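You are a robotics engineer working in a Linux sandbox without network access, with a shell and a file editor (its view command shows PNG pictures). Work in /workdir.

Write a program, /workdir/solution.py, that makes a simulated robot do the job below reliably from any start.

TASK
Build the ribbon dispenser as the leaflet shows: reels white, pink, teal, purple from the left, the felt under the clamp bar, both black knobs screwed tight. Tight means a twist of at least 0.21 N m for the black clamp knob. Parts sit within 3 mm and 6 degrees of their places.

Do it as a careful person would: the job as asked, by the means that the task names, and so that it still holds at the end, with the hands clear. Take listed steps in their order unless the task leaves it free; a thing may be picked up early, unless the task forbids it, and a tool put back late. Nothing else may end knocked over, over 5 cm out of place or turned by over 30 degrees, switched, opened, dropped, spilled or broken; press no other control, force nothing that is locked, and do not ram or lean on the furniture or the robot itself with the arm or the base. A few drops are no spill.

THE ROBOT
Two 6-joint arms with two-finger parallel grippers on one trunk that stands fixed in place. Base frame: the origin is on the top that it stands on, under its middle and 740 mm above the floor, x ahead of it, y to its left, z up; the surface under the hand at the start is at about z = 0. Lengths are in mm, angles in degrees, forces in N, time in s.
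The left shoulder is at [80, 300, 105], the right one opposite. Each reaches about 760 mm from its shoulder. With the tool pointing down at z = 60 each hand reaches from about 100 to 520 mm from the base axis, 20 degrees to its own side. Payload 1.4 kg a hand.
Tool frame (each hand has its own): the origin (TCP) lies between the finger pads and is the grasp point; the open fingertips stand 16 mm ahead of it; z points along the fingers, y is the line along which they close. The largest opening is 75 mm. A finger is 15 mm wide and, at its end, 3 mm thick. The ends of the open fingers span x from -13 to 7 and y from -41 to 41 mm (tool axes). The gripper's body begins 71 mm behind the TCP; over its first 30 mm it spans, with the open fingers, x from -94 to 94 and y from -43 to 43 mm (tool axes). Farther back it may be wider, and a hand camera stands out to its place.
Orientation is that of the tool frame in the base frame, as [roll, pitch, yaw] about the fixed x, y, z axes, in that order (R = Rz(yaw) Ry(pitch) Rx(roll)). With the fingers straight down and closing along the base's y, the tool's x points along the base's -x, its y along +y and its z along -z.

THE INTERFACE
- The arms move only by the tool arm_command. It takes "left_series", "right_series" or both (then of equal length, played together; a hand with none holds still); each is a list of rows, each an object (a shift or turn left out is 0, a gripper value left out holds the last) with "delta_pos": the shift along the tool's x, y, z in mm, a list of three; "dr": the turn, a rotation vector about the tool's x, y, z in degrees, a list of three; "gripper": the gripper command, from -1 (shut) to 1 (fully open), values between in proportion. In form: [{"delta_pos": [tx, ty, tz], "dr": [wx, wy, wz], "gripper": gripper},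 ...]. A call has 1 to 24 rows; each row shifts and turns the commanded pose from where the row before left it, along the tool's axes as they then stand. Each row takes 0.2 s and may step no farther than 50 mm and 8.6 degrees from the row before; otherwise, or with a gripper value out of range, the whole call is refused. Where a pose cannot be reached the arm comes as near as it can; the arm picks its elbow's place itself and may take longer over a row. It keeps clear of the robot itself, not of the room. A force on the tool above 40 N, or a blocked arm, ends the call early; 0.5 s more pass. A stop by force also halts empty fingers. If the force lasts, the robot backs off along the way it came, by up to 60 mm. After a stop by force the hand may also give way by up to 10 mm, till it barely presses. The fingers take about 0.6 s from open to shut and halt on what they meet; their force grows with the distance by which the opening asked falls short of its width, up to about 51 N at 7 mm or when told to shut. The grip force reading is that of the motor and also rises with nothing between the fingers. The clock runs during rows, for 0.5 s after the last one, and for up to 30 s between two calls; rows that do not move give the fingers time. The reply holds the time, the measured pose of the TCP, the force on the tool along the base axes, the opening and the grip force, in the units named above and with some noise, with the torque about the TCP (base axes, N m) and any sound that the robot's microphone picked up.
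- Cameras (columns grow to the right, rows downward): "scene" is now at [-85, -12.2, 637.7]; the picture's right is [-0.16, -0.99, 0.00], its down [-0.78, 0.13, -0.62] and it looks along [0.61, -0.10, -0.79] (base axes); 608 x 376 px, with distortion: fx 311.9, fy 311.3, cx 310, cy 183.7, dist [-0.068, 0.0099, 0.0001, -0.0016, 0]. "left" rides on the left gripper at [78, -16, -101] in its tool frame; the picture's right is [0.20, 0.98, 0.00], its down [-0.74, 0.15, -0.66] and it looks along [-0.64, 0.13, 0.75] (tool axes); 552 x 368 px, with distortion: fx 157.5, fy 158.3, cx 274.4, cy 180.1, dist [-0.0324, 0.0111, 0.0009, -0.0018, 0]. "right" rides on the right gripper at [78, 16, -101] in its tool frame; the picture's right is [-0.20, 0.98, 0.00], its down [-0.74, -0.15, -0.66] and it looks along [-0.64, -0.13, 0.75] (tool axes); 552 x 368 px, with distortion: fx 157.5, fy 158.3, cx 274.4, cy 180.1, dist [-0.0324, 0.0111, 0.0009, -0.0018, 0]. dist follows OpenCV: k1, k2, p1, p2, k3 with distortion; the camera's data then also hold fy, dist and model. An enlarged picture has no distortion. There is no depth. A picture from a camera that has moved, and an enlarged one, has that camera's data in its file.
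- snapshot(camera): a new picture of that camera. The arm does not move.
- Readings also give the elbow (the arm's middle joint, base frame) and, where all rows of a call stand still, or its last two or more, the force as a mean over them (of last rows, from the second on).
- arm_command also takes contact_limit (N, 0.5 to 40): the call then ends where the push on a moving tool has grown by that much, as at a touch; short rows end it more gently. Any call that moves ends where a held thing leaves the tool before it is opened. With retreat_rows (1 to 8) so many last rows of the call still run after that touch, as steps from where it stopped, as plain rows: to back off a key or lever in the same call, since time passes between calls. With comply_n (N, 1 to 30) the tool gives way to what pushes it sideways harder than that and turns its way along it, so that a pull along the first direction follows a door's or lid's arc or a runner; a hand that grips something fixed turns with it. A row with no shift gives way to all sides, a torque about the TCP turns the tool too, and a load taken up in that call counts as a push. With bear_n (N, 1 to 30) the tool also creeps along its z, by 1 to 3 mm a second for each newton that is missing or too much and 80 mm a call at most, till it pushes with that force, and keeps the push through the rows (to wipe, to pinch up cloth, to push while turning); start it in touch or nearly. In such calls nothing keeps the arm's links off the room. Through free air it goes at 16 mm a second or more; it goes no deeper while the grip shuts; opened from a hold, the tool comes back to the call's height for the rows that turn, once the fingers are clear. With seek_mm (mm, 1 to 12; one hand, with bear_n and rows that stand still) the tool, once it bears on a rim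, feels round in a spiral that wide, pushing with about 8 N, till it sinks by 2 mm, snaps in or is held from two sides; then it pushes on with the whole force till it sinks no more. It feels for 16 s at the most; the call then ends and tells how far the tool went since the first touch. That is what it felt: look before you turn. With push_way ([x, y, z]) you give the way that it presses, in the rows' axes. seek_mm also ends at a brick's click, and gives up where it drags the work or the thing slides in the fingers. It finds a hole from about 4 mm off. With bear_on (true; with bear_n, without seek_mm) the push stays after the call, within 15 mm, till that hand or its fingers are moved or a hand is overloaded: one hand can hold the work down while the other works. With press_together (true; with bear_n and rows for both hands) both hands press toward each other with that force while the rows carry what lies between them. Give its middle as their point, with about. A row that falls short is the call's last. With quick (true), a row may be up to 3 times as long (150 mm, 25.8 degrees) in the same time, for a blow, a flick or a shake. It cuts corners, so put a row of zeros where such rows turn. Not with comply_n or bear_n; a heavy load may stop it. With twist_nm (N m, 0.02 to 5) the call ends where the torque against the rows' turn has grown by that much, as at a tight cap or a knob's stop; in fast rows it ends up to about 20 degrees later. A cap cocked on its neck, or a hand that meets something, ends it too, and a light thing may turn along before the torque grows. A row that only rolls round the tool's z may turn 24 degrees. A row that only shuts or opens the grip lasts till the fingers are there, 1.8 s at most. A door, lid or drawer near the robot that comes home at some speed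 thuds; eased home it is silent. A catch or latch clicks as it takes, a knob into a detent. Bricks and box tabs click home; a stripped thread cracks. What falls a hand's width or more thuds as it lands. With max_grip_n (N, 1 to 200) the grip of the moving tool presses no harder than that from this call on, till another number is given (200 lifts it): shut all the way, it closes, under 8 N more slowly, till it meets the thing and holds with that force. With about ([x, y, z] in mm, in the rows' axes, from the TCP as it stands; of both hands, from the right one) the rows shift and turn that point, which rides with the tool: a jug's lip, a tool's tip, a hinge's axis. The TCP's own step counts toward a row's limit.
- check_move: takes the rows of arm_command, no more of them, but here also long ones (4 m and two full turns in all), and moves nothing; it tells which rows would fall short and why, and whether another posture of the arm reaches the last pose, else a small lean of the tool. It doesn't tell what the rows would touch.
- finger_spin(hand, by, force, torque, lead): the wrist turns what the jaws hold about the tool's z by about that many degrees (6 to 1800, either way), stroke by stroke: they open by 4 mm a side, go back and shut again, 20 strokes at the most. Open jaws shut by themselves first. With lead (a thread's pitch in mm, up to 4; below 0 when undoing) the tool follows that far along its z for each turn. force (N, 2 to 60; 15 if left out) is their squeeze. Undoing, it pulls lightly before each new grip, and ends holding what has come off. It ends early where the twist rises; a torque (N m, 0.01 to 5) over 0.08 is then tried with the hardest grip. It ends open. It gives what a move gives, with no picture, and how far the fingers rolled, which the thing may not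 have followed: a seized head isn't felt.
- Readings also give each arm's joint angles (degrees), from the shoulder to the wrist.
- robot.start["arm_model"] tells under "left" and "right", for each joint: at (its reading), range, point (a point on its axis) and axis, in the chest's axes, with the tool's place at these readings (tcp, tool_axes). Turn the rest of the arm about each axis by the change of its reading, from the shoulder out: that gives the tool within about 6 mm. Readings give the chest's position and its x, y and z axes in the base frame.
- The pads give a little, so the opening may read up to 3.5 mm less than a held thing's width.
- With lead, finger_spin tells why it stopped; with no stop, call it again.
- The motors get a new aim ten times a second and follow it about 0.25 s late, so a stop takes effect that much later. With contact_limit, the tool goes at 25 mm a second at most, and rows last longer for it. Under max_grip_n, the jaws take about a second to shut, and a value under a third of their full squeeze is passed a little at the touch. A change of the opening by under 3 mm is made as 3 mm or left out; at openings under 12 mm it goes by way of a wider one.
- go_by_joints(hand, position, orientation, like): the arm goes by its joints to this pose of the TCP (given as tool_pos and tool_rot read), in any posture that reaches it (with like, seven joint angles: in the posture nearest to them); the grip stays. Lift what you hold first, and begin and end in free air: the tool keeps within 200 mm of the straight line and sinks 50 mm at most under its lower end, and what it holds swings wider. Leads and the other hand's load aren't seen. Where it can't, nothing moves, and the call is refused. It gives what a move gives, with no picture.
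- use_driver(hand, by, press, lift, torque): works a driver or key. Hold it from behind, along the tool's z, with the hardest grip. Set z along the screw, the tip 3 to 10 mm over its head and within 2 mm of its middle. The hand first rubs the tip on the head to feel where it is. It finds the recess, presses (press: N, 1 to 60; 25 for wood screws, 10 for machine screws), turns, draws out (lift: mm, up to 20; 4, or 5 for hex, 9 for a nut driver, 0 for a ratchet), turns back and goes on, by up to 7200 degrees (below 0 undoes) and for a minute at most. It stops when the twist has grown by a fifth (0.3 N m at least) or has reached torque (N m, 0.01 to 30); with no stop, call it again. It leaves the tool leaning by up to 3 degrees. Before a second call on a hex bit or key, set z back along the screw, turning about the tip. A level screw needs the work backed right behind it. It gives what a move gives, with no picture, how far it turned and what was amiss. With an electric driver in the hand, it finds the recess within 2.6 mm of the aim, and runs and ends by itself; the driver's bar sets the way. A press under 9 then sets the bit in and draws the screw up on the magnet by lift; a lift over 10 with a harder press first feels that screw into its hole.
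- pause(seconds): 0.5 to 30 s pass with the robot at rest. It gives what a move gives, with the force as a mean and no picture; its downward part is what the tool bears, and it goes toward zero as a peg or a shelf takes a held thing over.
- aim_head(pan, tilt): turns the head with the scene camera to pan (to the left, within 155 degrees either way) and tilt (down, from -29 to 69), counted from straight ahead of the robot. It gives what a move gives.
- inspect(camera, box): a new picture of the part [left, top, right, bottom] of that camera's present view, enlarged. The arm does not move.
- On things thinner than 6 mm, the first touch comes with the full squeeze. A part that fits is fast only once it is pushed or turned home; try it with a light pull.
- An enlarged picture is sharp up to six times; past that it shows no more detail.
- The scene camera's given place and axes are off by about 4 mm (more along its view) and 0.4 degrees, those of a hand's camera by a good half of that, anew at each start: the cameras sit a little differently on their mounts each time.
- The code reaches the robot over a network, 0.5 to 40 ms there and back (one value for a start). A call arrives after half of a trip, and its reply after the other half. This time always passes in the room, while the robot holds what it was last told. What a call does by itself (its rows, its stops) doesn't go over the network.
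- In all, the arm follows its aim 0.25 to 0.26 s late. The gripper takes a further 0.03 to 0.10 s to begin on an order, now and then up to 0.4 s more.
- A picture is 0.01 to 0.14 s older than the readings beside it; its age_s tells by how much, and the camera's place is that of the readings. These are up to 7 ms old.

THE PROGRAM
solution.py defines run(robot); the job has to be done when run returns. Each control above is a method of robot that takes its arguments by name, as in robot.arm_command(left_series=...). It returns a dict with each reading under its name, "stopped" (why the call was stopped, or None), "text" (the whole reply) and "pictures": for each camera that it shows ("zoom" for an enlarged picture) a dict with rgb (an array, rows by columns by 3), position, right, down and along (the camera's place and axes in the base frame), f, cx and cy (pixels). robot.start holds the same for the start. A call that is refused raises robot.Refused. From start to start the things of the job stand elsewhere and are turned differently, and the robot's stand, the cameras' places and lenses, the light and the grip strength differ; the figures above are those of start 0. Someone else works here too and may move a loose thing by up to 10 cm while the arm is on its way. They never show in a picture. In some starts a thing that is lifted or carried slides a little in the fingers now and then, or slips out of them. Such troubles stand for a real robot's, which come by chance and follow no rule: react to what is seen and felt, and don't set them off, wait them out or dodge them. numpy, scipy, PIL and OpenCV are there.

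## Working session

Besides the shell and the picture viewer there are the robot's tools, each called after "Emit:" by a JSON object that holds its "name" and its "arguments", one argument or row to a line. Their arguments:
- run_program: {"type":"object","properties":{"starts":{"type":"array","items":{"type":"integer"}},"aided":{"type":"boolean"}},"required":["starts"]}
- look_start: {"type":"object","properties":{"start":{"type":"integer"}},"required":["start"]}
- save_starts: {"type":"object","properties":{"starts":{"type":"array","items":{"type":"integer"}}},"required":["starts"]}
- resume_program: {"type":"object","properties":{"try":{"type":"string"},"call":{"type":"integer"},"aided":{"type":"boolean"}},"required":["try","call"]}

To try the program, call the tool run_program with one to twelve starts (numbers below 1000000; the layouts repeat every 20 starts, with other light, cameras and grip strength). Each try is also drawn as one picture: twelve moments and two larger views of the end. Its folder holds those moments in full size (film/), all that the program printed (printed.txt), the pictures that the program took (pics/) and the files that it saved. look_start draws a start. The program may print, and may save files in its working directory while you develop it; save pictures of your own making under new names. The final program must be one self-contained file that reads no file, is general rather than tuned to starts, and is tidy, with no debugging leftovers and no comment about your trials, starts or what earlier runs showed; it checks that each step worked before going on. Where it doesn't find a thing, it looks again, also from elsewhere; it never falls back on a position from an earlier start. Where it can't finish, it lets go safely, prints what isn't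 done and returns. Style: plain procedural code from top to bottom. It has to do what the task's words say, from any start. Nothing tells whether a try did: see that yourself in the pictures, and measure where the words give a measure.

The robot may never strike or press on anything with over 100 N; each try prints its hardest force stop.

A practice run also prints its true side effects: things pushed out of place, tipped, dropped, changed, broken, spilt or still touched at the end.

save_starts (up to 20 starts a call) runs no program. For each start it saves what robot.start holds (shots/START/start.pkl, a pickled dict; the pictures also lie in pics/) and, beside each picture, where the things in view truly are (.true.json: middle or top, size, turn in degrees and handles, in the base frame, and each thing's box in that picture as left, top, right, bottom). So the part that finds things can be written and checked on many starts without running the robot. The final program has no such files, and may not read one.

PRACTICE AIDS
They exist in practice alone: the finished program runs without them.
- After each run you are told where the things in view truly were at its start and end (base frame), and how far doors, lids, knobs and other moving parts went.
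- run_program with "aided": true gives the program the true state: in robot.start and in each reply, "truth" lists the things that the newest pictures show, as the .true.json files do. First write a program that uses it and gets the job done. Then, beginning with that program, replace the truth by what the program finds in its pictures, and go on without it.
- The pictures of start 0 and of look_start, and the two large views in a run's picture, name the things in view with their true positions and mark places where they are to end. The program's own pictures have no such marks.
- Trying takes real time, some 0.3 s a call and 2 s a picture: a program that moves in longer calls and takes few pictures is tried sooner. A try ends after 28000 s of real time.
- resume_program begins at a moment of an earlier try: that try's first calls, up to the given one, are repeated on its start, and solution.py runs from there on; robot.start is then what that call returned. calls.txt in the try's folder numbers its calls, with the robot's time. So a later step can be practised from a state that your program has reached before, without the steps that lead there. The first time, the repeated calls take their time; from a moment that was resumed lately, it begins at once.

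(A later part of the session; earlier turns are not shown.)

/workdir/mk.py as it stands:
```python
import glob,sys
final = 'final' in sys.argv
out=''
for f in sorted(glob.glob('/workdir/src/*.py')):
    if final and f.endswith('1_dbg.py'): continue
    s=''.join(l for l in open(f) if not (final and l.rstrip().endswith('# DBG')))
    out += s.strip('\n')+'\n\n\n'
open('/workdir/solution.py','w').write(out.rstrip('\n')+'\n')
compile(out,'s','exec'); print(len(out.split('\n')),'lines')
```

```bash
cd /workdir && python3 mk.py final && sed -n 1,480p solution.py
```

```text
1854 lines
"""Builds the ribbon dispenser in the leaflet's order: felt, clamp bar, knobs, uprights, reels.

The parts are found by fitting their shapes to the cameras' pictures. The same fits tell where a hand truly is and how
a part lies in it, so each part is steered into its seat by sight. Every step is checked; after a mishap the table is
looked over anew and the step is taken again. Lengths are in mm and angles in degrees.
"""
import cv2
import numpy as np
from scipy.optimize import least_squares
from scipy.spatial import ConvexHull
from scipy.spatial.transform import Rotation


# ---------------------------------------------------------------- poses

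def pose(position=(0, 0, 0), x=0.0, y=0.0, z=0.0):
    """A 4x4 pose: turned about the fixed x, y and z axes (degrees), then shifted."""
    T = np.eye(4)
    T[:3, :3] = Rotation.from_euler("xyz", [x, y, z], degrees=True).as_matrix()
    T[:3, 3] = position
    return T


def inv(T):
    return np.linalg.inv(T)


def carry(T, points):
    """Points given in the frame T, in the axes that T is given in."""
    return np.asarray(points, float) @ T[:3, :3].T + T[:3, 3]


def moved(T, shift):
    """T shifted along the axes that it is given in."""
    return pose(shift) @ T


def nudged(T, step):
    """T shifted and turned in its own axes by [mm, mm, mm, degrees, degrees, degrees]."""
    D = np.eye(4)
    D[:3, :3] = cv2.Rodrigues(np.radians(np.asarray(step[3:], float)))[0]
    D[:3, 3] = step[:3]
    return T @ D


def step_between(A, B):
    """The step that nudges A to B."""
    D = inv(A) @ B
    return np.r_[D[:3, 3], Rotation.from_matrix(D[:3, :3]).as_rotvec(degrees=True)]


def heading(T):
    """The direction of T's x, seen from above."""
    return np.degrees(np.arctan2(T[1, 0], T[0, 0]))


def lean(T):
    """The angle between T's z and straight up."""
    return np.degrees(np.arccos(np.clip(T[2, 2], -1, 1)))


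def unit(v):
    v = np.asarray(v, float)
    return v / (np.linalg.norm(v, axis=-1, keepdims=True) + 1e-12)


# ---------------------------------------------------------------- shapes
# A shape lists edge samples, round sides (whose outline depends on the viewer) and convex solids (which hide
# what lies behind them). An edge sample is a row: point, tangent, the normals of its two faces, weight.

SPACING = 1.5    # between edge samples


def edge(a, b, face1, face2, weight=1.0, margin=0.7):
    """The samples of a straight edge from a to b."""
    a, b = np.asarray(a, float), np.asarray(b, float)
    length = np.linalg.norm(b - a)
    count = max(2, int(length / SPACING))
    along = np.linspace(margin, length - margin, count)[:, None]
    rest = np.r_[unit(b - a), unit(face1), unit(face2), weight]
    return np.c_[a + along * unit(b - a), np.tile(rest, (count, 1))]


def ring(centre, radius, face, hole=False, weight=1.0):
    """A circular edge of a flat face with the normal `face`."""
    face = unit(face)
    u = unit(np.cross(face, np.roll(face, 1)))
    count = max(20, int(2 * np.pi * radius / SPACING))
    angle = np.arange(count)[:, None] * 2 * np.pi / count
    out = np.cos(angle) * u + np.sin(angle) * np.cross(face, u)
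    faces = np.tile(face, (count, 1))
    return np.c_[centre + radius * out, np.cross(face, out), faces, faces if hole else out, np.full(count, weight)]


def solid(points):
    """The bounding planes and corners of the convex hull of points."""
    points = np.asarray(points, float)
    planes = ConvexHull(points).equations
    return planes[np.unique(planes.round(4), axis=0, return_index=True)[1]], points


def prism(outline, low, high, axis):
    """The two copies of a flat outline at low and high along axis."""
    outline = np.asarray(outline, float)
    return [np.insert(outline, axis, level, axis=1) for level in (low, high)]


def prism_edges(outline, low, high, axis, weights=(1.0, 1.0), ribs=()):
    """The edges of a prism: both outlines and the ribs at the listed corners. The outline runs anticlockwise."""
    outline = np.asarray(outline, float)
    run = np.roll(outline, -1, axis=0) - outline
    sides = np.insert(np.c_[run[:, 1], -run[:, 0]], axis, 0, axis=1)
    ends = prism(outline, low, high, axis)
    rows = [edge(ends[0][i], ends[1][i], sides[i - 1], sides[i]) for i in ribs]
    for corners, sign, weight in zip(ends, (-1, 1), weights):
        for i in range(len(outline) if weight else 0):
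            rows.append(edge(corners[i - 1], corners[i], sign * np.eye(3)[axis], sides[i - 1], weight))
    return rows


def rectangle(half_x, half_y, x=0.0, y=0.0):
    return np.array([(-half_x, -half_y), (half_x, -half_y), (half_x, half_y), (-half_x, half_y)]) + (x, y)


def circle(radius, x=0.0, y=0.0, count=20):
    angle = np.arange(count) * 2 * np.pi / count
    return np.c_[x + radius * np.cos(angle), y + radius * np.sin(angle)]


def shape(edges=(), solids=(), rounds=()):
    return {"edges": np.vstack([np.zeros((0, 13)), *edges]), "rounds": list(rounds),
            "solids": [solid(np.vstack(points)) for points in solids]}


def outline_samples(form, eye):
    """The edge samples of a shape that face a viewer at eye (in the shape's axes)."""
    rows = [form["edges"]]
    for start, end, radius, weight in form["rounds"]:
        axis = unit(np.subtract(end, start))
        toward = eye - start - axis * np.dot(eye - start, axis)
        distance = np.linalg.norm(toward)
        if distance > 1.5 * radius:
            toward, cosine = toward / distance, radius / distance
            for sign in (-1, 1):
                out = cosine * toward + sign * np.sqrt(1 - cosine ** 2) * np.cross(axis, toward)
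                rows.append(edge(start + radius * out, end + radius * out, toward, -toward, weight, 0.3))
    rows = np.vstack(rows)
    sight = unit(eye - rows[:, :3])
    facing = np.c_[np.sum(sight * rows[:, 6:9], axis=1), np.sum(sight * rows[:, 9:12], axis=1)]
    rows = rows.copy()
    crease = (facing.min(axis=1) > 0) & (np.sum(rows[:, 6:9] * rows[:, 9:12], axis=1) < 0.99)
    rows[crease, 12] *= 0.4
    return rows[facing.max(axis=1) > 0.03]


def hidden_by(planes, eye, points, grown):
    """Which sight lines from eye to points pass through a convex solid, grown by so many mm."""
    start = planes[:, :3] @ eye + planes[:, 3] - grown
    slope = (points - eye) @ planes[:, :3].T
    crossing = -start / np.where(np.abs(slope) < 1e-9, 1e-9, slope)
    enter = np.where(slope < 0, crossing, 0).max(axis=1)
    leave = np.where(slope >= 0, crossing, 1).min(axis=1)
    return np.maximum(enter, 0) < np.minimum(leave, 1)


# ---------------------------------------------------------------- the parts (mm)
# Every part's x points away from the robot and its y to the left, as the part sits in the finished dispenser.

UP = np.array([0.0, 0.0, 1.0])
BASE_TOP, SLOT_X, SLOT_PITCH = 24.0, 29.8, 43.4
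STUD_X, STUD_Y, STUD_TOP = -54.2, 104.0, 50.0
THICKNESS = {"felt": 5.0, "bar": 8.0}
CLAMP_TOP = BASE_TOP + THICKNESS["felt"] + THICKNESS["bar"]
TAB, UPRIGHT_TOP, AXLE_HEIGHT = 12.0, 78.0, 59.0
KNOB_HEIGHT, REEL_RADIUS = 13.0, 26.0
BOARD_TOP, BATTEN_TOP = 8.0, 16.0
BOARDS = ("base", "rack", "tray")
REEL_ORDER = ("white", "pink", "teal", "purple")
PARTS = ("felt", "bar", "knob 1", "knob 2", *(f"upright {k}" for k in range(1, 6)), *REEL_ORDER)

# The leaflet's steps: what is put in, and its seat on the base.
STEPS = [("felt", pose((STUD_X, 0, BASE_TOP))), ("bar", pose((STUD_X, 0, BASE_TOP + THICKNESS["felt"]))),
         *(("knob", pose((STUD_X, y, CLAMP_TOP))) for y in (STUD_Y, -STUD_Y)),
         *(("upright", pose((SLOT_X, k * SLOT_PITCH, BASE_TOP - TAB))) for k in range(-2, 3)),
         *((name, pose((SLOT_X, (1.5 - k) * SLOT_PITCH, BASE_TOP - TAB + AXLE_HEIGHT)))
           for k, name in enumerate(REEL_ORDER))]

# How far a seated part can be from its seat (mm along and degrees about x, y, z).
PLAY = {"felt": (1, 1, 0.5, 0.2, 1, 0.4), "bar": (0.5, 0.5, 0.3, 0.1, 0.3, 0.2), "knob": (0.3, 0.3, 0.3, 0.5, 0.5, 0.1),
        "upright": (0.4, 0.3, 0.1, 1.5, 0.5, 0.4), "reel": (0.7, 1, 0.5, 2, 0.1, 2)}


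def base_shape():
    outline = rectangle(77.15, 124.65)
    edges, rounds = prism_edges(outline, 0, BASE_TOP, 2, (0, 0.4)), []
    for k in range(-2, 3):
        rim = prism(rectangle(30.3, 6.3, SLOT_X, k * SLOT_PITCH), 0, BASE_TOP, 2)[1]
        edges += [edge(rim[i - 1], rim[i], UP, UP) for i in range(4)]
    for side in (-1, 1):
        tip = np.array([STUD_X, side * STUD_Y, STUD_TOP])
        edges.append(ring(tip, 2.0, UP, hole=True, weight=0.5))
        rounds.append((tip - 12 * UP, tip - 2 * UP, 3.0, 2.0))
    return shape(edges, [prism(outline, 0, BASE_TOP, 2)], rounds)


def strip_shape(thickness):
    outline = rectangle(11, 118)
    edges = prism_edges(outline, 0, thickness, 2, (0.7, 1), range(4))
    edges += [ring((0, side * STUD_Y, thickness), 3.7, UP, hole=True, weight=2) for side in (-1, 1)]
    return shape(edges, [prism(outline, 0, thickness, 2)])


def upright_shape():
    """A plate with a tab below, and two horns with the notch for the axles between them."""
    half = [(29.75, 0), (29.75, 12.45), (39.7, 12.45), (39.7, 44.7),
            (21.85, UPRIGHT_TOP), (9, UPRIGHT_TOP), (4.1, 70), (4.1, 55.5)]
    mirrored = [(-x, z) for x, z in half[::-1]]
    tab, middle = half[:2] + mirrored[-2:], half[2:4] + [(33.9, 55.5), (-33.9, 55.5)] + mirrored[-4:-2]
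    solids = [prism(piece, -5.84, 5.84, 1) for piece in (tab, middle, half[3:], mirrored[:5])]
    return shape(prism_edges(half + mirrored, -5.84, 5.84, 1, ribs=range(16)), solids)


def reel_shape():
    axis = np.array([0.0, 1.0, 0.0])
    edges, rounds = [], [(-10 * axis, 10 * axis, 23.4, 1.0)]
    solids = [prism(circle(23.4), -13.5, 13.5, 1)]
    for out in (axis, -axis):
        edges += [ring(15.1 * out, REEL_RADIUS, out), ring(13.5 * out, REEL_RADIUS, -out, weight=0.7)]
        rounds.append((15.5 * out, 20 * out, 3.4, 1.0))
        solids.append(prism(circle(REEL_RADIUS, count=32), 13.5 * out[1], 15.1 * out[1], 1))
    return shape(edges, solids, rounds)


def knob_shape():
    top = KNOB_HEIGHT * UP
    edges = [ring(top, 13.6, UP), ring(0 * UP, 13.6, -UP, weight=0.6)]
    edges += [ring(centre, 3.27, face, hole=True, weight=2) for centre, face in ((top, UP), (0 * UP, -UP))]
    return shape(edges, [prism(circle(13.6), 0, KNOB_HEIGHT, 2)], [(0 * UP, top, 13.6, 1.0)])


def rack_shape():
    """The board on which the strips lie, on battens, and the uprights stand, in a slotted block."""
    board, block = rectangle(115, 134.7), rectangle(45, 110, 55)
    edges = prism_edges(board, 0, BOARD_TOP, 2, (0, 0.5))
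    edges[2][:, 12] *= 0.2
    return shape(edges, [prism(board, 0, BOARD_TOP, 2), prism(block, 0, 16, 2)])


def tray_shape():
    """The board on which the reels stand."""
    board = rectangle(100, 125)
    return shape(prism_edges(board, 0, BOARD_TOP, 2, (0, 0.5)), [prism(board, 0, BOARD_TOP, 2)])


def finger_shape(side):
    """A finger, with y counted from its pad."""
    flip, near = np.array([1, side, 1.0]), (1, 0, 0)
    lines = [((5.7, 3.45, 13), (5.75, 7.7, -11)), ((5.95, 9.2, -15.5), (5.8, 24, -50.5)),
             ((-10.5, 0.25, 10.9), (-32, 1.05, -13.4))]
    edges = [edge(flip * start, flip * end, near, near) for start, end in lines]
    levels = [(16, -7, 0.2, 3), (-13, -37, 1.2, 7.5), (-53, -85, 2.5, 25), (-72, -92, 3, 25)]
    slices = [flip * [(x, y, z) for x in (far, 5.7) for y in (inner, outer)] for z, far, inner, outer in levels]
    return shape(edges, [slices[:2], slices[1:]])


def camera_shape(side):
    """The hand's camera on its stalk."""
    stalk = [prism(rectangle(7, 7, 90, -18 * side), -130, -120, 2)[0], prism(rectangle(7, 7, -12), -165, -145, 2)[0]]
    return shape(solids=[prism(rectangle(17, 15, 87, -18 * side), -128, -98, 2), stalk])


SHAPES = {"base": base_shape(), "felt": strip_shape(THICKNESS["felt"]), "bar": strip_shape(THICKNESS["bar"]),
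          "upright": upright_shape(), "reel": reel_shape(), "knob": knob_shape(), "rack": rack_shape(),
          "tray": tray_shape()}
MIDDLES = {kind: np.mean([points.mean(axis=0) for _, points in form["solids"]], axis=0)
           for kind, form in SHAPES.items()}

# What else the hands keep clear of: around the base, the studs, the leaflet and the boxes; and the robot's own parts.
STUDS_AND_BACKDROP = shape(solids=[*(prism(circle(3, STUD_X, y, 4), 0, STUD_TOP, 2) for y in (-STUD_Y, STUD_Y)),
                                   prism([(155, 0), (500, 0), (500, 270), (350, 270)], -220, 220, 1),
                                   prism(rectangle(150, 600, 330), 0, 75, 2)])
SIDE, OTHER = {"left": 1, "right": -1}, {"left": "right", "right": "left"}
FINGERS = {side: finger_shape(side) for side in (-1, 1)}
PALM = shape(solids=[prism(rectangle(51, 45, -44), -101, -66, 2), prism(circle(36, -44, count=12), -250, -100, 2)])
HEEL_ROOM = shape(solids=[prism(rectangle(15, 40, -97), -101, -53, 2)])
SHOULDER_X, SHOULDER_Y = 60.0, 300.0
FEET = shape(solids=[prism(circle(60, count=8), 0, 60, 2),
                     *(prism(rectangle(37, 101, SHOULDER_X, y), 0, 5, 2) for y in (-SHOULDER_Y, SHOULDER_Y))])
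SHOULDERS = shape(solids=[prism(circle(38, SHOULDER_X, y, 12), 0, 30, 2)
                          + prism(circle(62, SHOULDER_X, y, 12), 75, 140, 2) for y in (-SHOULDER_Y, SHOULDER_Y)])
CAMERAS = {hand: camera_shape(side) for hand, side in SIDE.items()}


def resting(kind, x=0.0, y=0.0):
    """A part turned about its y and tipped about x, with its middle over the origin and its lowest point at z = 0."""
    T = pose(x=x) @ pose(y=y) @ pose(-MIDDLES[kind])
    return moved(T, (0, 0, -min(carry(T, points)[:, 2].min() for _, points in SHAPES[kind]["solids"])))


# ---------------------------------------------------------------- pictures and fitting shapes to them
# Poses are chains of named frames and fixed transforms. A view is a picture with its camera's chain. A body is a
# shape with its chain. Fitting changes the named frames until the bodies' edges lie on the pictures' edges.

def chained(frames, chain):
    T = np.eye(4)
    for link in chain:
        T = T @ (frames[link] if isinstance(link, str) else link)
    return T


def camera_pose(picture):
    T = np.eye(4)
    axes = np.c_[picture["right"], picture["down"], picture["along"]]
    T[:3, :3] = Rotation.from_matrix(axes).as_matrix()
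    T[:3, 3] = picture["position"]
    return T


def make_view(picture, chain):
    rgb = np.ascontiguousarray(picture["rgb"][:, :, :3])
    return {"chain": chain, "rgb": rgb, "smooth": cv2.GaussianBlur(rgb.astype(np.float32), (0, 0), 0.8),
            "focal": np.array([picture["f"], picture.get("fy", picture["f"])], float),
            "centre": np.array([picture["cx"], picture["cy"]], float) - 0.5,
            "dist": np.array(picture.get("dist", np.zeros(5)), float), "size": np.array(rgb.shape[1::-1])}


def project(view, points):
    """Pixels of points given in the camera's axes."""
    xy = np.clip(points[:, :2] / np.maximum(points[:, 2:], 1.0), -3, 3)
    k1, k2, p1, p2, k3 = view["dist"]
    x, y = xy.T
    r2 = x * x + y * y
    gain = 1 + r2 * (k1 + r2 * (k2 + r2 * k3))
    bent = np.c_[x * gain + 2 * p1 * x * y + p2 * (r2 + 2 * x * x), y * gain + 2 * p2 * x * y + p1 * (r2 + 2 * y * y)]
    return bent * view["focal"] + view["centre"]


def sample(image, pixels):
    pixels = np.asarray(pixels, np.float32)
    return cv2.remap(image, pixels[..., 0], pixels[..., 1], cv2.INTER_LINEAR, borderMode=cv2.BORDER_REPLICATE)


def edge_distances(view):
    """For each of 12 edge directions, how far every pixel is from an edge of about that direction."""
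    if "distances" not in view:
        level = cv2.GaussianBlur(np.log(view["smooth"] + 20), (0, 0), 0.8)
        gx, gy = cv2.Scharr(level, cv2.CV_32F, 1, 0) / 32, cv2.Scharr(level, cv2.CV_32F, 0, 1) / 32
        best = np.argmax(gx ** 2 + gy ** 2, axis=2)[:, :, None]
        gx, gy = np.take_along_axis(gx, best, 2)[:, :, 0], np.take_along_axis(gy, best, 2)[:, :, 0]
        low = max(0.018, 3 * np.median(np.hypot(gx, gy))) * 1e4
        found = cv2.Canny((gx * 1e4).astype(np.int16), (gy * 1e4).astype(np.int16), low, 1.6 * low, L2gradient=True)
        direction = np.degrees(np.arctan2(gy, gx))
        maps = []
        for k in range(12):
            fitting = (found > 0) & (np.abs((direction - 15 * k + 90) % 180 - 90) < 17)
            distance = cv2.distanceTransform((~fitting).astype(np.uint8), cv2.DIST_L2, 3)
            maps.append(np.pad(np.minimum(distance, 99), 1, constant_values=99))
        view["distances"] = np.array(maps)
    return view["distances"]


def visible_edges(frames, view, body, scenery, free=()):
    """A body's visible edge samples in a view: pixels, normals, weights and the pixels' slopes by the free frames."""
    camera, T = chained(frames, view["chain"]), chained(frames, body["chain"])
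    rows = outline_samples(body["shape"], carry(inv(T), camera[:3, 3]))
    world = carry(T, rows[:, :3])
    local = carry(inv(camera), world)
    pixels = project(view, local)
    keep = (local[:, 2] > 20) & np.all((pixels > 2) & (pixels < view["size"] - 3), axis=1)
    for other in [body] + [b for b in scenery if b["name"] != body["name"] and b["spares"] != view["chain"][0]]:
        if not keep.any():
            break
        back = inv(chained(frames, other["chain"]))
        for planes, _ in other["shape"]["solids"]:
            grown = -0.15 if other is body else other["halo"]
            keep[keep] = ~hidden_by(planes, carry(back, camera[:3, 3]), carry(back, world[keep]), grown)
    rows, world, local, pixels = rows[keep], world[keep], local[keep], pixels[keep]
    run = project(view, local + 0.1 * rows[:, 3:6] @ (camera[:3, :3].T @ T[:3, :3]).T) - pixels
    weights = rows[:, 12] * np.minimum(1, np.linalg.norm(run, axis=1) * 10 * SPACING / 5)
    by_point = np.stack([project(view, local + 0.01 * camera[k, :3]) - pixels for k in range(3)], axis=2) * 100
    slopes = np.zeros((len(rows), 2, 6 * len(free)))
    for chain, sign in ((body["chain"], 1), (view["chain"], -1)):
        for i, link in enumerate(chain):
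            if isinstance(link, str) and link in free:
                F, k = chained(frames, chain[:i + 1]), 6 * list(free).index(link)
                swing = np.radians(np.cross(F[:3, :3].T, (world - F[:3, 3])[:, None]))
                slopes[:, :, k:k + 3] += sign * by_point @ F[:3, :3]
                slopes[:, :, k + 3:k + 6] += sign * by_point @ swing.transpose(0, 2, 1)
    return pixels, unit(run[:, ::-1] * (1, -1)), weights, slopes


def match_edges(view, pixels, normals, reach):
    """For each sample, how far along its normal the likeliest picture edge lies, and how clear that edge is."""
    steps = np.arange(-reach - 2, reach + 3)
    lines = pixels[:, None] + steps[:, None] * normals[:, None]
    along = 1.3 * (normals[:, ::-1] * (1, -1))[:, None]
    colours = (sample(view["smooth"], lines - along) + sample(view["smooth"], lines)
               + sample(view["smooth"], lines + along)) / 3
    change = (colours[:, 2:] - colours[:, :-2]) / (colours.mean(axis=(1, 2), keepdims=True) + 20)
    strength = np.linalg.norm(change, axis=2)
    before, middle, after = strength[:, :-2], strength[:, 1:-1], strength[:, 2:]
    clear = np.where((middle >= before) & (middle > after), np.clip((middle - 0.03) / 0.15, 0, 1), 0)
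    merit = clear * (1 + np.minimum(middle, 1)) * np.exp(-(steps[2:-2] / reach) ** 2)
    at = np.arange(len(pixels)), merit.argmax(axis=1)
    bend = np.minimum(before[at] - 2 * middle[at] + after[at], -1e-6)
    return steps[2:-2][at[1]] + np.clip(0.5 * (before[at] - after[at]) / bend, -0.5, 0.5), clear[at]


def search(frames, views, bodies, scenery, spreads, tries=3000):
    """Coarse fit: an annealed random search over the frames named in spreads. Returns the share of edges met."""
    random = np.random.default_rng(0)
    sigma = np.concatenate(list(spreads.values()))
    tables = []
    for view in views:
        seen = [visible_edges(frames, view, body, scenery, spreads) for body in bodies]
        pixels, normals, weights, slopes = (np.concatenate(part) for part in zip(*seen))
        if weights.sum() > 5:
            pick = np.searchsorted(np.cumsum(weights), np.linspace(0.002, 0.998, 160) * weights.sum())
            turn = np.round(np.degrees(np.arctan2(normals[pick, 1], normals[pick, 0])) / 15).astype(int) % 12
            tables.append((edge_distances(view), pixels[pick], turn, slopes[pick] * sigma, weights.sum()))
    if not tables:
        return 0.0
    _, sway, ways = np.linalg.svd(np.vstack([t[3].reshape(-1, len(sigma)) for t in tables]), full_matrices=False)
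    sway = sway / np.sqrt(160 * len(tables)) + 1e-6
    guesses = random.normal(size=(tries, len(sigma))) * 1.2
    guesses[0] = 0
    blur = max(3.0, 0.25 * np.sqrt(np.sum(sway[:3] ** 2)))
    while True:
        score = 0.0
        for distances, pixels, turn, slopes, weight in tables:
            spots = (guesses @ (slopes @ ways.T).reshape(-1, len(sigma)).T).reshape(len(guesses), -1, 2) + pixels + 1.5
            column = np.clip(spots[..., 0], 0, distances.shape[2] - 1).astype(int)
            row = np.clip(spots[..., 1], 0, distances.shape[1] - 1).astype(int)
            score = score + weight * np.mean(1 / (1 + (distances[turn, row, column] / blur) ** 2), axis=1)
        score = score / sum(t[4] for t in tables)
        order = np.argsort(0.004 * np.sum(guesses ** 2, axis=1) - score)
        if blur < 1.3:
            break
        best = guesses[order[:tries // 40]]
        jitter = np.minimum(0.6, 0.9 * blur / sway) * random.uniform(0.2, 1, size=(14 * len(best), 1))
        guesses = np.vstack([best, np.repeat(best, 14, axis=0) + jitter * random.normal(size=jitter.shape)])
        blur *= 0.82
    for name, step in zip(spreads, (guesses[order[0]] @ ways * sigma).reshape(-1, 6)):
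        frames[name] = nudged(frames[name], step)
    return score[order[0]]


def refine(frames, views, bodies, scenery, spreads, expected, reaches=(6, 4, 3, 2, 2)):
    """Fine fit by robust least squares, drawn toward the expected frames. Returns each body's share of edges met."""
    prior = 1 / np.concatenate(list(spreads.values())) ** 2
    for reach in reaches:
        slopes, misses, weights, met = [np.zeros((0, len(prior)))], [[]], [[]], {b["name"]: [0, 0] for b in bodies}
        for view in views:
            for body in bodies:
                pixels, normals, weight, slope = visible_edges(frames, view, body, scenery, spreads)
                if len(pixels):
                    miss, clear = match_edges(view, pixels, normals, reach)
                    slopes.append(np.einsum("ni,nij->nj", normals, slope))
                    misses.append(miss)
                    weights.append(weight * clear)
                    met[body["name"]][0] += np.sum(weight * (clear > 0.15) * (np.abs(miss) < 1.3))
                    met[body["name"]][1] += np.sum(weight)
        slopes, misses, weights = np.vstack(slopes), np.concatenate(misses), np.concatenate(weights)
        drift = np.concatenate([step_between(expected[name], frames[name]) for name in spreads])
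        step = np.zeros(len(prior))
        for width in (0.5 * reach, 0.35 * reach, 0.3 * reach):
            trust = 0.25 * weights / (1 + ((misses - slopes @ step) / width) ** 2)
            normal = slopes.T @ (slopes * trust[:, None]) + np.diag(prior)
            step = np.linalg.solve(normal, slopes.T @ (trust * misses) - prior * drift)
        for name, part in zip(spreads, step.reshape(-1, 6)):
            frames[name] = nudged(frames[name], part)
    return {name: good / max(total, 15) for name, (good, total) in met.items()}


def make_body(name, form, chain, halo=1.0, spares=None):
    """A body hides what lies behind it or within its halo, except from the camera that it spares."""
    return {"name": name, "shape": form, "chain": chain, "halo": halo, "spares": spares}


# ---------------------------------------------------------------- the arms
```

```bash
cd /workdir && sed -n 480,900p solution.py
```

```text
# ---------------------------------------------------------------- the arms
# Readings come from the motors and differ from the true pose. Each arm keeps an estimate of that difference (six
# joint offsets and a shift), which is renewed whenever its camera has placed the hand. Goals are true poses.

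JOINTS = [0, 1, 3, 4, 5, 6]
JOINT_MARGIN = np.array([0, 0, 22, 0, 0, 0])    # the elbow is never stretched out fully
OFFSET_SPREAD = np.array([1, 1, 1, 1.5, 1.5, 1.5, 3, 3, 3]) ** 2


class Failed(Exception):
    """A step of the job did not work."""


def make_arm(start, hand):
    model, chest = start["arm_model"][hand], np.array(start["chest position"])
    rest = pose(model["tcp"] + chest)
    rest[:3, :3] = Rotation.from_matrix(np.transpose(model["tool_axes"])).as_matrix()
    return {"at": np.array(model["at"])[JOINTS], "range": np.array(model["range"])[JOINTS], "rest": rest,
            "point": np.array(model["point"])[JOINTS] + chest, "axis": unit(np.array(model["axis"])[JOINTS]),
            "offsets": np.zeros(9), "aim": pose(start[hand + "_tool_pos"], *start[hand + "_tool_rot"])}


def forward(arm, joints):
    """The tool's pose at these joint angles, its slopes by them (mm and degrees a degree), and the joints' places."""
    T, axes, points = np.eye(4), [], []
    for axis, point, angle in zip(arm["axis"], arm["point"], joints - arm["at"]):
        axes.append(T[:3, :3] @ axis)
        points.append(carry(T, point))
        turn = np.eye(4)
        turn[:3, :3] = cv2.Rodrigues(axis * np.radians(angle))[0]
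        turn[:3, 3] = point - turn[:3, :3] @ point
        T = T @ turn
    T = T @ arm["rest"]
    return T, np.vstack([np.radians(np.cross(axes, T[:3, 3] - points)).T, np.transpose(axes)]), np.array(points)


def gap(A, B):
    """The shift and turn from A to B along the base's axes."""
    return np.r_[B[:3, 3] - A[:3, 3], np.degrees(cv2.Rodrigues(B[:3, :3] @ A[:3, :3].T)[0].ravel())]


def bridged(A, shift_and_turn):
    """A shifted and turned along the base's axes."""
    return nudged(A, (np.reshape(shift_and_turn, (2, 3)) @ A[:3, :3]).ravel())


def solve_joints(arm, goal, joints=None):
    """Joint angles for a pose, and the least room (degrees) that they leave; far below 0 if it is out of reach."""
    joints = np.array(arm["at"] if joints is None else joints, float)
    weight = np.array([1, 1, 1, 4, 4, 4.0])
    for _ in range(40):
        T, slopes, _ = forward(arm, joints)
        miss, slopes = gap(T, goal) * weight, slopes * weight[:, None]
        if np.linalg.norm(miss) < 0.02:
            room = np.minimum(joints - arm["range"][:, 0], arm["range"][:, 1] - joints)
            return joints, np.min(room - JOINT_MARGIN)
        step = np.linalg.solve(slopes.T @ slopes + 0.01 * np.eye(6), slopes.T @ miss)
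        joints += step * min(1, 20 / np.abs(step).max())
        joints[2] = max(joints[2], 4)
    return joints, -100.0


def joints_for(arm, goal):
    """Joint angles and room for a pose, solved from the present posture or, if that fails, from the middle one."""
    near = solve_joints(arm, goal, arm["joints"])
    return near if near[1] > 0.5 else max(near, solve_joints(arm, goal), key=lambda solution: solution[1])


def offset_slopes(arm, joints):
    return np.c_[forward(arm, joints)[1], np.eye(6, 3)]


def take_reading(job, reply):
    """Note where the hands are, by their readings and the offsets learnt."""
    for hand, arm in job["arms"].items():
        arm["read"] = pose(reply[hand + "_tool_pos"], *reply[hand + "_tool_rot"])
        arm["joints"] = np.array(reply[hand + "_joint angles"])[JOINTS]
        arm["opening"] = reply[hand + "_gripper_width"]
        job["frames"][hand] = bridged(arm["read"], offset_slopes(arm, arm["joints"]) @ arm["offsets"])
    return reply


def learn_offsets(job, hand):
    """Renew the arm's offsets so that they explain where its camera has just placed the hand."""
    arm = job["arms"][hand]
    slopes = offset_slopes(arm, arm["joints"])
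    miss = gap(arm["read"], job["frames"][hand]) - slopes @ arm["offsets"]
    spread = slopes * OFFSET_SPREAD
    arm["offsets"] += spread.T @ np.linalg.solve(spread @ slopes.T + 1e-6 * np.eye(6), miss)


def as_read(arm, goal):
    """The reading at which the tool truly is at goal."""
    joints = joints_for(arm, goal)[0] - arm["offsets"][:6]
    return bridged(goal, -offset_slopes(arm, joints) @ arm["offsets"])


def rows_between(A, B, stride, turn=7.0):
    """Rows that lead the tool straight from A to B."""
    whole = gap(A, B)
    count = int(max(1, np.ceil(np.linalg.norm(whole[:3]) / stride), np.ceil(np.linalg.norm(whole[3:]) / turn)))
    stations = [bridged(A, whole * k / count) for k in range(count + 1)]
    steps = [step_between(a, b) for a, b in zip(stations, stations[1:])]
    return [{"delta_pos": s[:3].tolist(), "dr": s[3:].tolist()} for s in steps]


def grip_value(opening):
    return float(np.clip(opening / 37.5 - 1, -1, 1))


def lifted(arm, T, height, tilt):
    """T raised to height, with the fingers tilted away from the shoulder by so many degrees more."""
    outward = unit((T[:3, 3] - arm["point"][0]) * (1, 1, 0))
    return bridged(T, np.r_[0, 0, max(0, height - T[2, 3]), tilt * np.cross(outward, UP)])


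def within_reach(arm, aim):
    """The aim, turned as little as it takes to keep the joints off their ends."""
    joints, room = joints_for(arm, aim)
    if room > 0.5:
        return aim
    low, high = arm["range"][:, 0] + JOINT_MARGIN + 2, arm["range"][:, 1] - JOINT_MARGIN - 2
    joints = least_squares(lambda q: gap(forward(arm, q)[0], aim) * (1, 1, 1, 0.3, 0.3, 0.3),
                           np.clip(joints, low + 0.1, high - 0.1), bounds=(low, high)).x
    turn = gap(aim, forward(arm, joints)[0]) * (0, 0, 0, 1, 1, 1)
    return bridged(aim, turn) if np.linalg.norm(turn) < 32 else aim


def send(job, hand, aims, stride=30.0, opening=None):
    """Lead the commanded pose through aims (as read). Returns why the arm stopped short, or None."""
    arm, rows = job["arms"][hand], []
    for aim in aims:
        aim = within_reach(arm, aim)
        rows += rows_between(arm["aim"], aim, stride)
        arm["aim"] = aim
    if opening is not None:
        rows[0]["gripper"] = grip_value(opening)
    for first in range(0, len(rows), 24):
        reply = take_reading(job, job["robot"].arm_command(**{hand + "_series": rows[first:first + 24]}))
        if reply["stopped"] or "out of reach" in reply["text"]:
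            arm["aim"] = arm["read"]
            return reply["stopped"] or "out of reach"
    if np.linalg.norm(gap(arm["read"], arm["aim"])[:3]) > 22:
        rows, arm["aim"] = rows_between(arm["aim"], arm["read"], 40), arm["read"]
        take_reading(job, job["robot"].arm_command(**{hand + "_series": rows}))
        return "held back"
    return None


def move(job, hand, *goals, **options):
    """Move through true poses."""
    arm = job["arms"][hand]
    return send(job, hand, [as_read(arm, goal) for goal in goals], **options)


def set_grip(job, hand, opening, force=200):
    """Open or shut the fingers. Returns the opening that they reach."""
    rows = [{"gripper": grip_value(opening)}]
    take_reading(job, job["robot"].arm_command(**{hand + "_series": rows}, max_grip_n=force))
    return job["arms"][hand]["opening"]


def pointing(position, yaw=0.0, tilt=0.0):
    """A tool pose: fingers down, closing along y and the camera at -x; then tilted forward and turned by yaw."""
    return pose(position, y=-tilt, z=yaw) @ np.diag([-1.0, 1, -1, 1])


# ---------------------------------------------------------------- looking at the things

def kind_of(name):
    return "reel" if name in REEL_ORDER else name.split()[0]


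def body_of(job, name):
    """A part as a body. It lies by itself, sits on the base, or is in a hand, where it may have slipped."""
    holder = job["holder"].get(name)
    chain = [holder, "slip", name] if holder in SIDE else [holder, name] if holder else [name]
    return make_body(name, SHAPES[kind_of(name)], chain, -0.3 if name in BOARDS else 0.3)


def place_of(job, name):
    return chained(job["frames"], body_of(job, name)["chain"])


def hand_over(job, name, holder):
    """From now on the part moves with holder (None: it lies by itself)."""
    T = place_of(job, name)
    job["frames"][name] = inv(job["frames"][holder]) @ T if holder else T
    job["holder"][name], job["frames"]["slip"] = holder, np.eye(4)


def tool_for(job, name, T):
    """The pose of the tool that brings the held part to T."""
    return T @ inv(job["frames"]["slip"] @ job["frames"][name])


def load_of(job, hand):
    return [name for name, holder in job["holder"].items() if holder == hand]


def fingers_of(job, hand, opening=None):
    half = (opening or job["arms"][hand]["opening"]) / 2
    return [make_body(f"{hand} finger {side}", FINGERS[side], [hand, pose((0, side * half, 0))]) for side in (-1, 1)]


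def scenery(job):
    """Everything that may hide an edge from a camera."""
    bodies = [body_of(job, name) for name in job["holder"]]
    bodies += [make_body("robot", form, []) for form in (FEET, SHOULDERS)]
    for hand, arm in job["arms"].items():
        points, cube = forward(arm, arm["joints"])[2], np.vstack(prism(circle(38, count=8), -34, 34, 2))
        links = shape(solids=[(points[k] + cube, points[k + 1] + cube) for k in (0, 1, 2)])
        bodies += fingers_of(job, hand) + [make_body("palm", PALM, [hand], 2.0), make_body("arm", links, [], 1.0, hand),
                                           make_body("camera", CAMERAS[hand], [hand], 1.0, hand)]
    return bodies


def corners_of(job, *names):
    return np.vstack([carry(place_of(job, n), points) for n in names for _, points in SHAPES[kind_of(n)]["solids"]])


def look(job, camera, points=None, margin=8.0):
    """A new view: the camera's whole picture, or an enlarged one around points (with a margin in mm)."""
    whole = job["whole"][camera]
    if points is None:
        return make_view(job["robot"].snapshot(camera=camera)["pictures"][camera], whole["chain"])
    local = carry(inv(chained(job["frames"], whole["chain"])), points)
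    local[:, 2] = np.maximum(local[:, 2], 20)
    pixels, room = project(whole, local), margin * whole["focal"] / local[:, 2:]
    low, high = np.clip([(pixels - room).min(axis=0), (pixels + room).max(axis=0)], 0, whole["size"])
    half = np.maximum((high - low) / 2, whole["size"] / 11)
    middle = np.clip((low + high) / 2, half, whole["size"] - half)
    box = [int(v) for v in np.r_[middle - half, middle + half]]
    return make_view(job["robot"].inspect(camera=camera, box=box)["pictures"]["zoom"], whole["chain"])


def fit(job, views, names, spreads, coarse=()):
    """Fit the frames in spreads to the named parts' edges. Each (frame, parts) in coarse is searched for first."""
    frames = job["frames"]
    seats = {name: STEPS[step][1] for name, step in job["done"].items() if name in names and name not in spreads}
    spreads = {**spreads, **{name: PLAY[kind_of(name)] for name in seats}}
    spreads = {name: np.array(spread, float) for name, spread in spreads.items()}
    expected, others = {**frames, **seats}, scenery(job)
    for frame, parts in coarse:
        search(frames, views, [body_of(job, n) for n in parts], others, {frame: spreads[frame]})
    met = refine(frames, views, [body_of(job, n) for n in names], others, spreads, expected)
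    for hand in job["arms"]:
        if hand in spreads:
            learn_offsets(job, hand)
    return met


def calibrate_mount(job, hand):
    """Place the hand's camera on the hand by looking at the open fingers. Returns whether they were seen well."""
    frames, mount = job["frames"], hand + " mount"
    view = look(job, hand, carry(frames[hand], [(6, y, z) for y in (-58, 58) for z in (16, -45)]), 3)
    spreads, expected = {mount: np.array([2.5, 2.5, 4.5, 0.2, 0.2, 0.2])}, dict(frames)
    search(frames, [view], fingers_of(job, hand), [], spreads)
    met = refine(frames, [view], fingers_of(job, hand), [], spreads, expected)
    if min(met.values()) < 0.75:
        frames[mount] = expected[mount]
    return min(met.values()) >= 0.75


def begin(robot):
    """All that is known of the job: the frames, what holds each part found, and which step each seated part fills."""
    start = robot.start
    job = {"robot": robot, "frames": {"scene": camera_pose(start["pictures"]["scene"])}, "holder": {}, "done": {},
           "lost": [*BOARDS, *PARTS], "misses": [], "mishaps": (Failed, robot.Refused, ValueError),
           "arms": {hand: make_arm(start, hand) for hand in SIDE},
           "whole": {"scene": make_view(start["pictures"]["scene"], ["scene"])}}
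    take_reading(job, start)
    for hand in SIDE:
        job["frames"][hand + " mount"] = inv(job["frames"][hand]) @ camera_pose(start["pictures"][hand])
        job["whole"][hand] = make_view(start["pictures"][hand], [hand, hand + " mount"])
    return job


# ---------------------------------------------------------------- keeping clear

DIRECTIONS = np.vstack([np.eye(3), *(carry(pose(y=-rise), (1, 0, 0)) @ pose(z=turn)[:3, :3]
                                     for rise in (0, 25, 45, 65) for turn in range(0, 360, 45))])


def solids_of(frames, bodies):
    """The bodies' convex solids in the robot's frame: planes, corners, and extents along the DIRECTIONS."""
    found = []
    for body in bodies:
        T = chained(frames, body["chain"])
        for planes, points in body["shape"]["solids"]:
            points = carry(T, points)
            extents = points @ DIRECTIONS.T
            found.append((planes @ inv(T), points, extents.min(axis=0), extents.max(axis=0)))
    return found


SHOULDER_SOLIDS = solids_of({}, [make_body("robot", SHOULDERS, [])])


def obstacles(job, hand, without=()):
    """The solids that this hand and its load must not touch."""
    names = [name for name, holder in job["holder"].items() if holder != hand and name not in without]
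    bodies = [body_of(job, name) for name in names]
    if "base" in names:
        bodies += [make_body("backdrop", STUDS_AND_BACKDROP, ["base"]), make_body("feet", FEET, [])]
    return solids_of(job["frames"], bodies)


def separation(solids, others, least=30.0):
    """The least distance between two sets of solids, counted up to least. It is negative where they overlap."""
    for planes, points, low, high in solids:
        for other_planes, other_points, other_low, other_high in others:
            apart = max(np.max(low - other_high), np.max(other_low - high))
            if apart < least:
                apart = max(apart, np.max((other_points @ planes[:, :3].T).min(axis=0) + planes[:, 3]),
                            np.max((points @ other_planes[:, :3].T).min(axis=0) + other_planes[:, 3]))
                least = min(least, apart)
    return least


def bodies_of_hand(job, hand, opening=None):
    return fingers_of(job, hand, opening) + [make_body("", form, [hand]) for form in (PALM, HEEL_ROOM, CAMERAS[hand])]


def clearance(job, hand, poses, others, opening=None, floor=True):
    """The least distance of the hand and its load at these poses from the other solids, and from the table."""
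    bodies = bodies_of_hand(job, hand, opening) + [body_of(job, name) for name in load_of(job, hand)]
    solids = [found for T in poses for found in solids_of({**job["frames"], hand: T}, bodies)]
    return separation(solids, others, min([30.0] + [low[2] for _, _, low, _ in solids if floor]))


def least_room(arm, poses):
    """The least room that the joints have left at these poses."""
    joints, rooms = None, []
    for T in poses:
        joints, room = solve_joints(arm, T, joints)
        rooms.append(room)
        if room < -50:
            break
    return min(rooms)


def stations(A, B, stride=25.0):
    whole = gap(A, B)
    count = int(max(np.linalg.norm(whole[:3]) / stride, np.linalg.norm(whole[3:]) / 12)) + 1
    return [bridged(A, whole * k / count) for k in range(count + 1)]


def pushed_out(T):
    """T moved straight away from the nearer shoulder, if it is close to that."""
    outward = (T[:3, 3] - (SHOULDER_X, np.copysign(SHOULDER_Y, T[1, 3]), 0)) * (1, 1, 0)
    return moved(T, unit(outward) * max(0, 175 - np.linalg.norm(outward)))


def clear_of_robot(job, hand, T):
    """Whether the hand can come down to T. Close to a shoulder, the robot is asked."""
    if np.allclose(pushed_out(T), T):
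        return True
    arm, above = job["arms"][hand], moved(T, (0, 0, 45))
    way = [arm["aim"], pointing((260, SHOULDER_Y * SIDE[hand], 130), 0, 12), pushed_out(above), above, T]
    rows = [row for A, B in zip(way, way[1:]) for row in rows_between(A, B, 1000, 360)]
    answer = job["robot"].check_move(**{hand + "_series": rows})["text"]
    return "every row is in reach" in answer


def ways_across(arm, start, goal, height):
    """Ways from above start to above goal, each with its cost: straight ones, then the joints' own arc."""
    for tilt, straight in ((0, True), (12, True), (25, True), (0, False), (12, False)):
        A, B = lifted(arm, start, height, tilt), lifted(arm, goal, height, tilt)
        first, last = (solve_joints(arm, pushed_out(T))[0] for T in (A, B))
        shares = (0.5,) if straight else (0.25, 0.5, 0.75)
        middle = [forward(arm, first + share * (last - first))[0] for share in shares]
        if straight:
            middle[0][:3, 3] = (pushed_out(A)[:3, 3] + pushed_out(B)[:3, 3]) / 2
        yield [A, pushed_out(A), *middle, pushed_out(B), B], tilt + 40 * (not straight)


def plan_way(job, hand, goal, opening):
    """The corners of the lowest way across to above goal that is clear of everything."""
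    arm, start, others = job["arms"][hand], job["frames"][hand], obstacles(job, hand)
    opening, best, wanted = max(opening or 0, arm["opening"]), None, 24 if load_of(job, hand) else 16
    for height in min(start[2, 3], goal[2, 3]) + np.arange(0, 150, 15):
        for corners, detour in ways_across(arm, start, goal, height):
            legs = [stations(a, b) for a, b in zip(corners, corners[1:])]
            room = least_room(arm, sum(legs, []))
            clear = min(clearance(job, hand, sum(legs, []), others, opening),
                        clearance(job, hand, sum(legs[1:-1], []), SHOULDER_SOLIDS, opening) + wanted)
            merit = min(clear, wanted) + 0.5 * min(room, 3) - 0.01 * height - 0.01 * detour
            if best is None or merit > best[0]:
                best = merit, corners, clear, room
            if room >= 3:
                break
        if best[2] >= wanted and best[3] >= 3:
            break
    return best[1]


def travel(job, hand, goal, opening=None):
    """Go up, across and down to goal."""
    arm = job["arms"][hand]
    for _ in range(3):
        start, way = job["frames"][hand], plan_way(job, hand, goal, opening)
        stop = move(job, hand, lifted(arm, start, min(start[2, 3] + 25, way[0][2, 3]), 0), *way, goal, opening=opening)
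        if stop is None:
            return
        if stop != "out of reach":
            break
    raise Failed(f"the {hand} arm did not get there: {stop}")


def reach(job, hand, goal, tolerance=1.0, stride=8.0, tries=3):
    """Go straight to a goal nearby, and make up for what the arm trails."""
    arm = job["arms"][hand]
    for _ in range(tries):
        if send(job, hand, [bridged(arm["aim"], gap(job["frames"][hand], goal))], stride):
            raise Failed(f"the {hand} hand met something")
        if np.linalg.norm(gap(job["frames"][hand], goal)[:3]) < tolerance:
            break


def park(job, hand):
```

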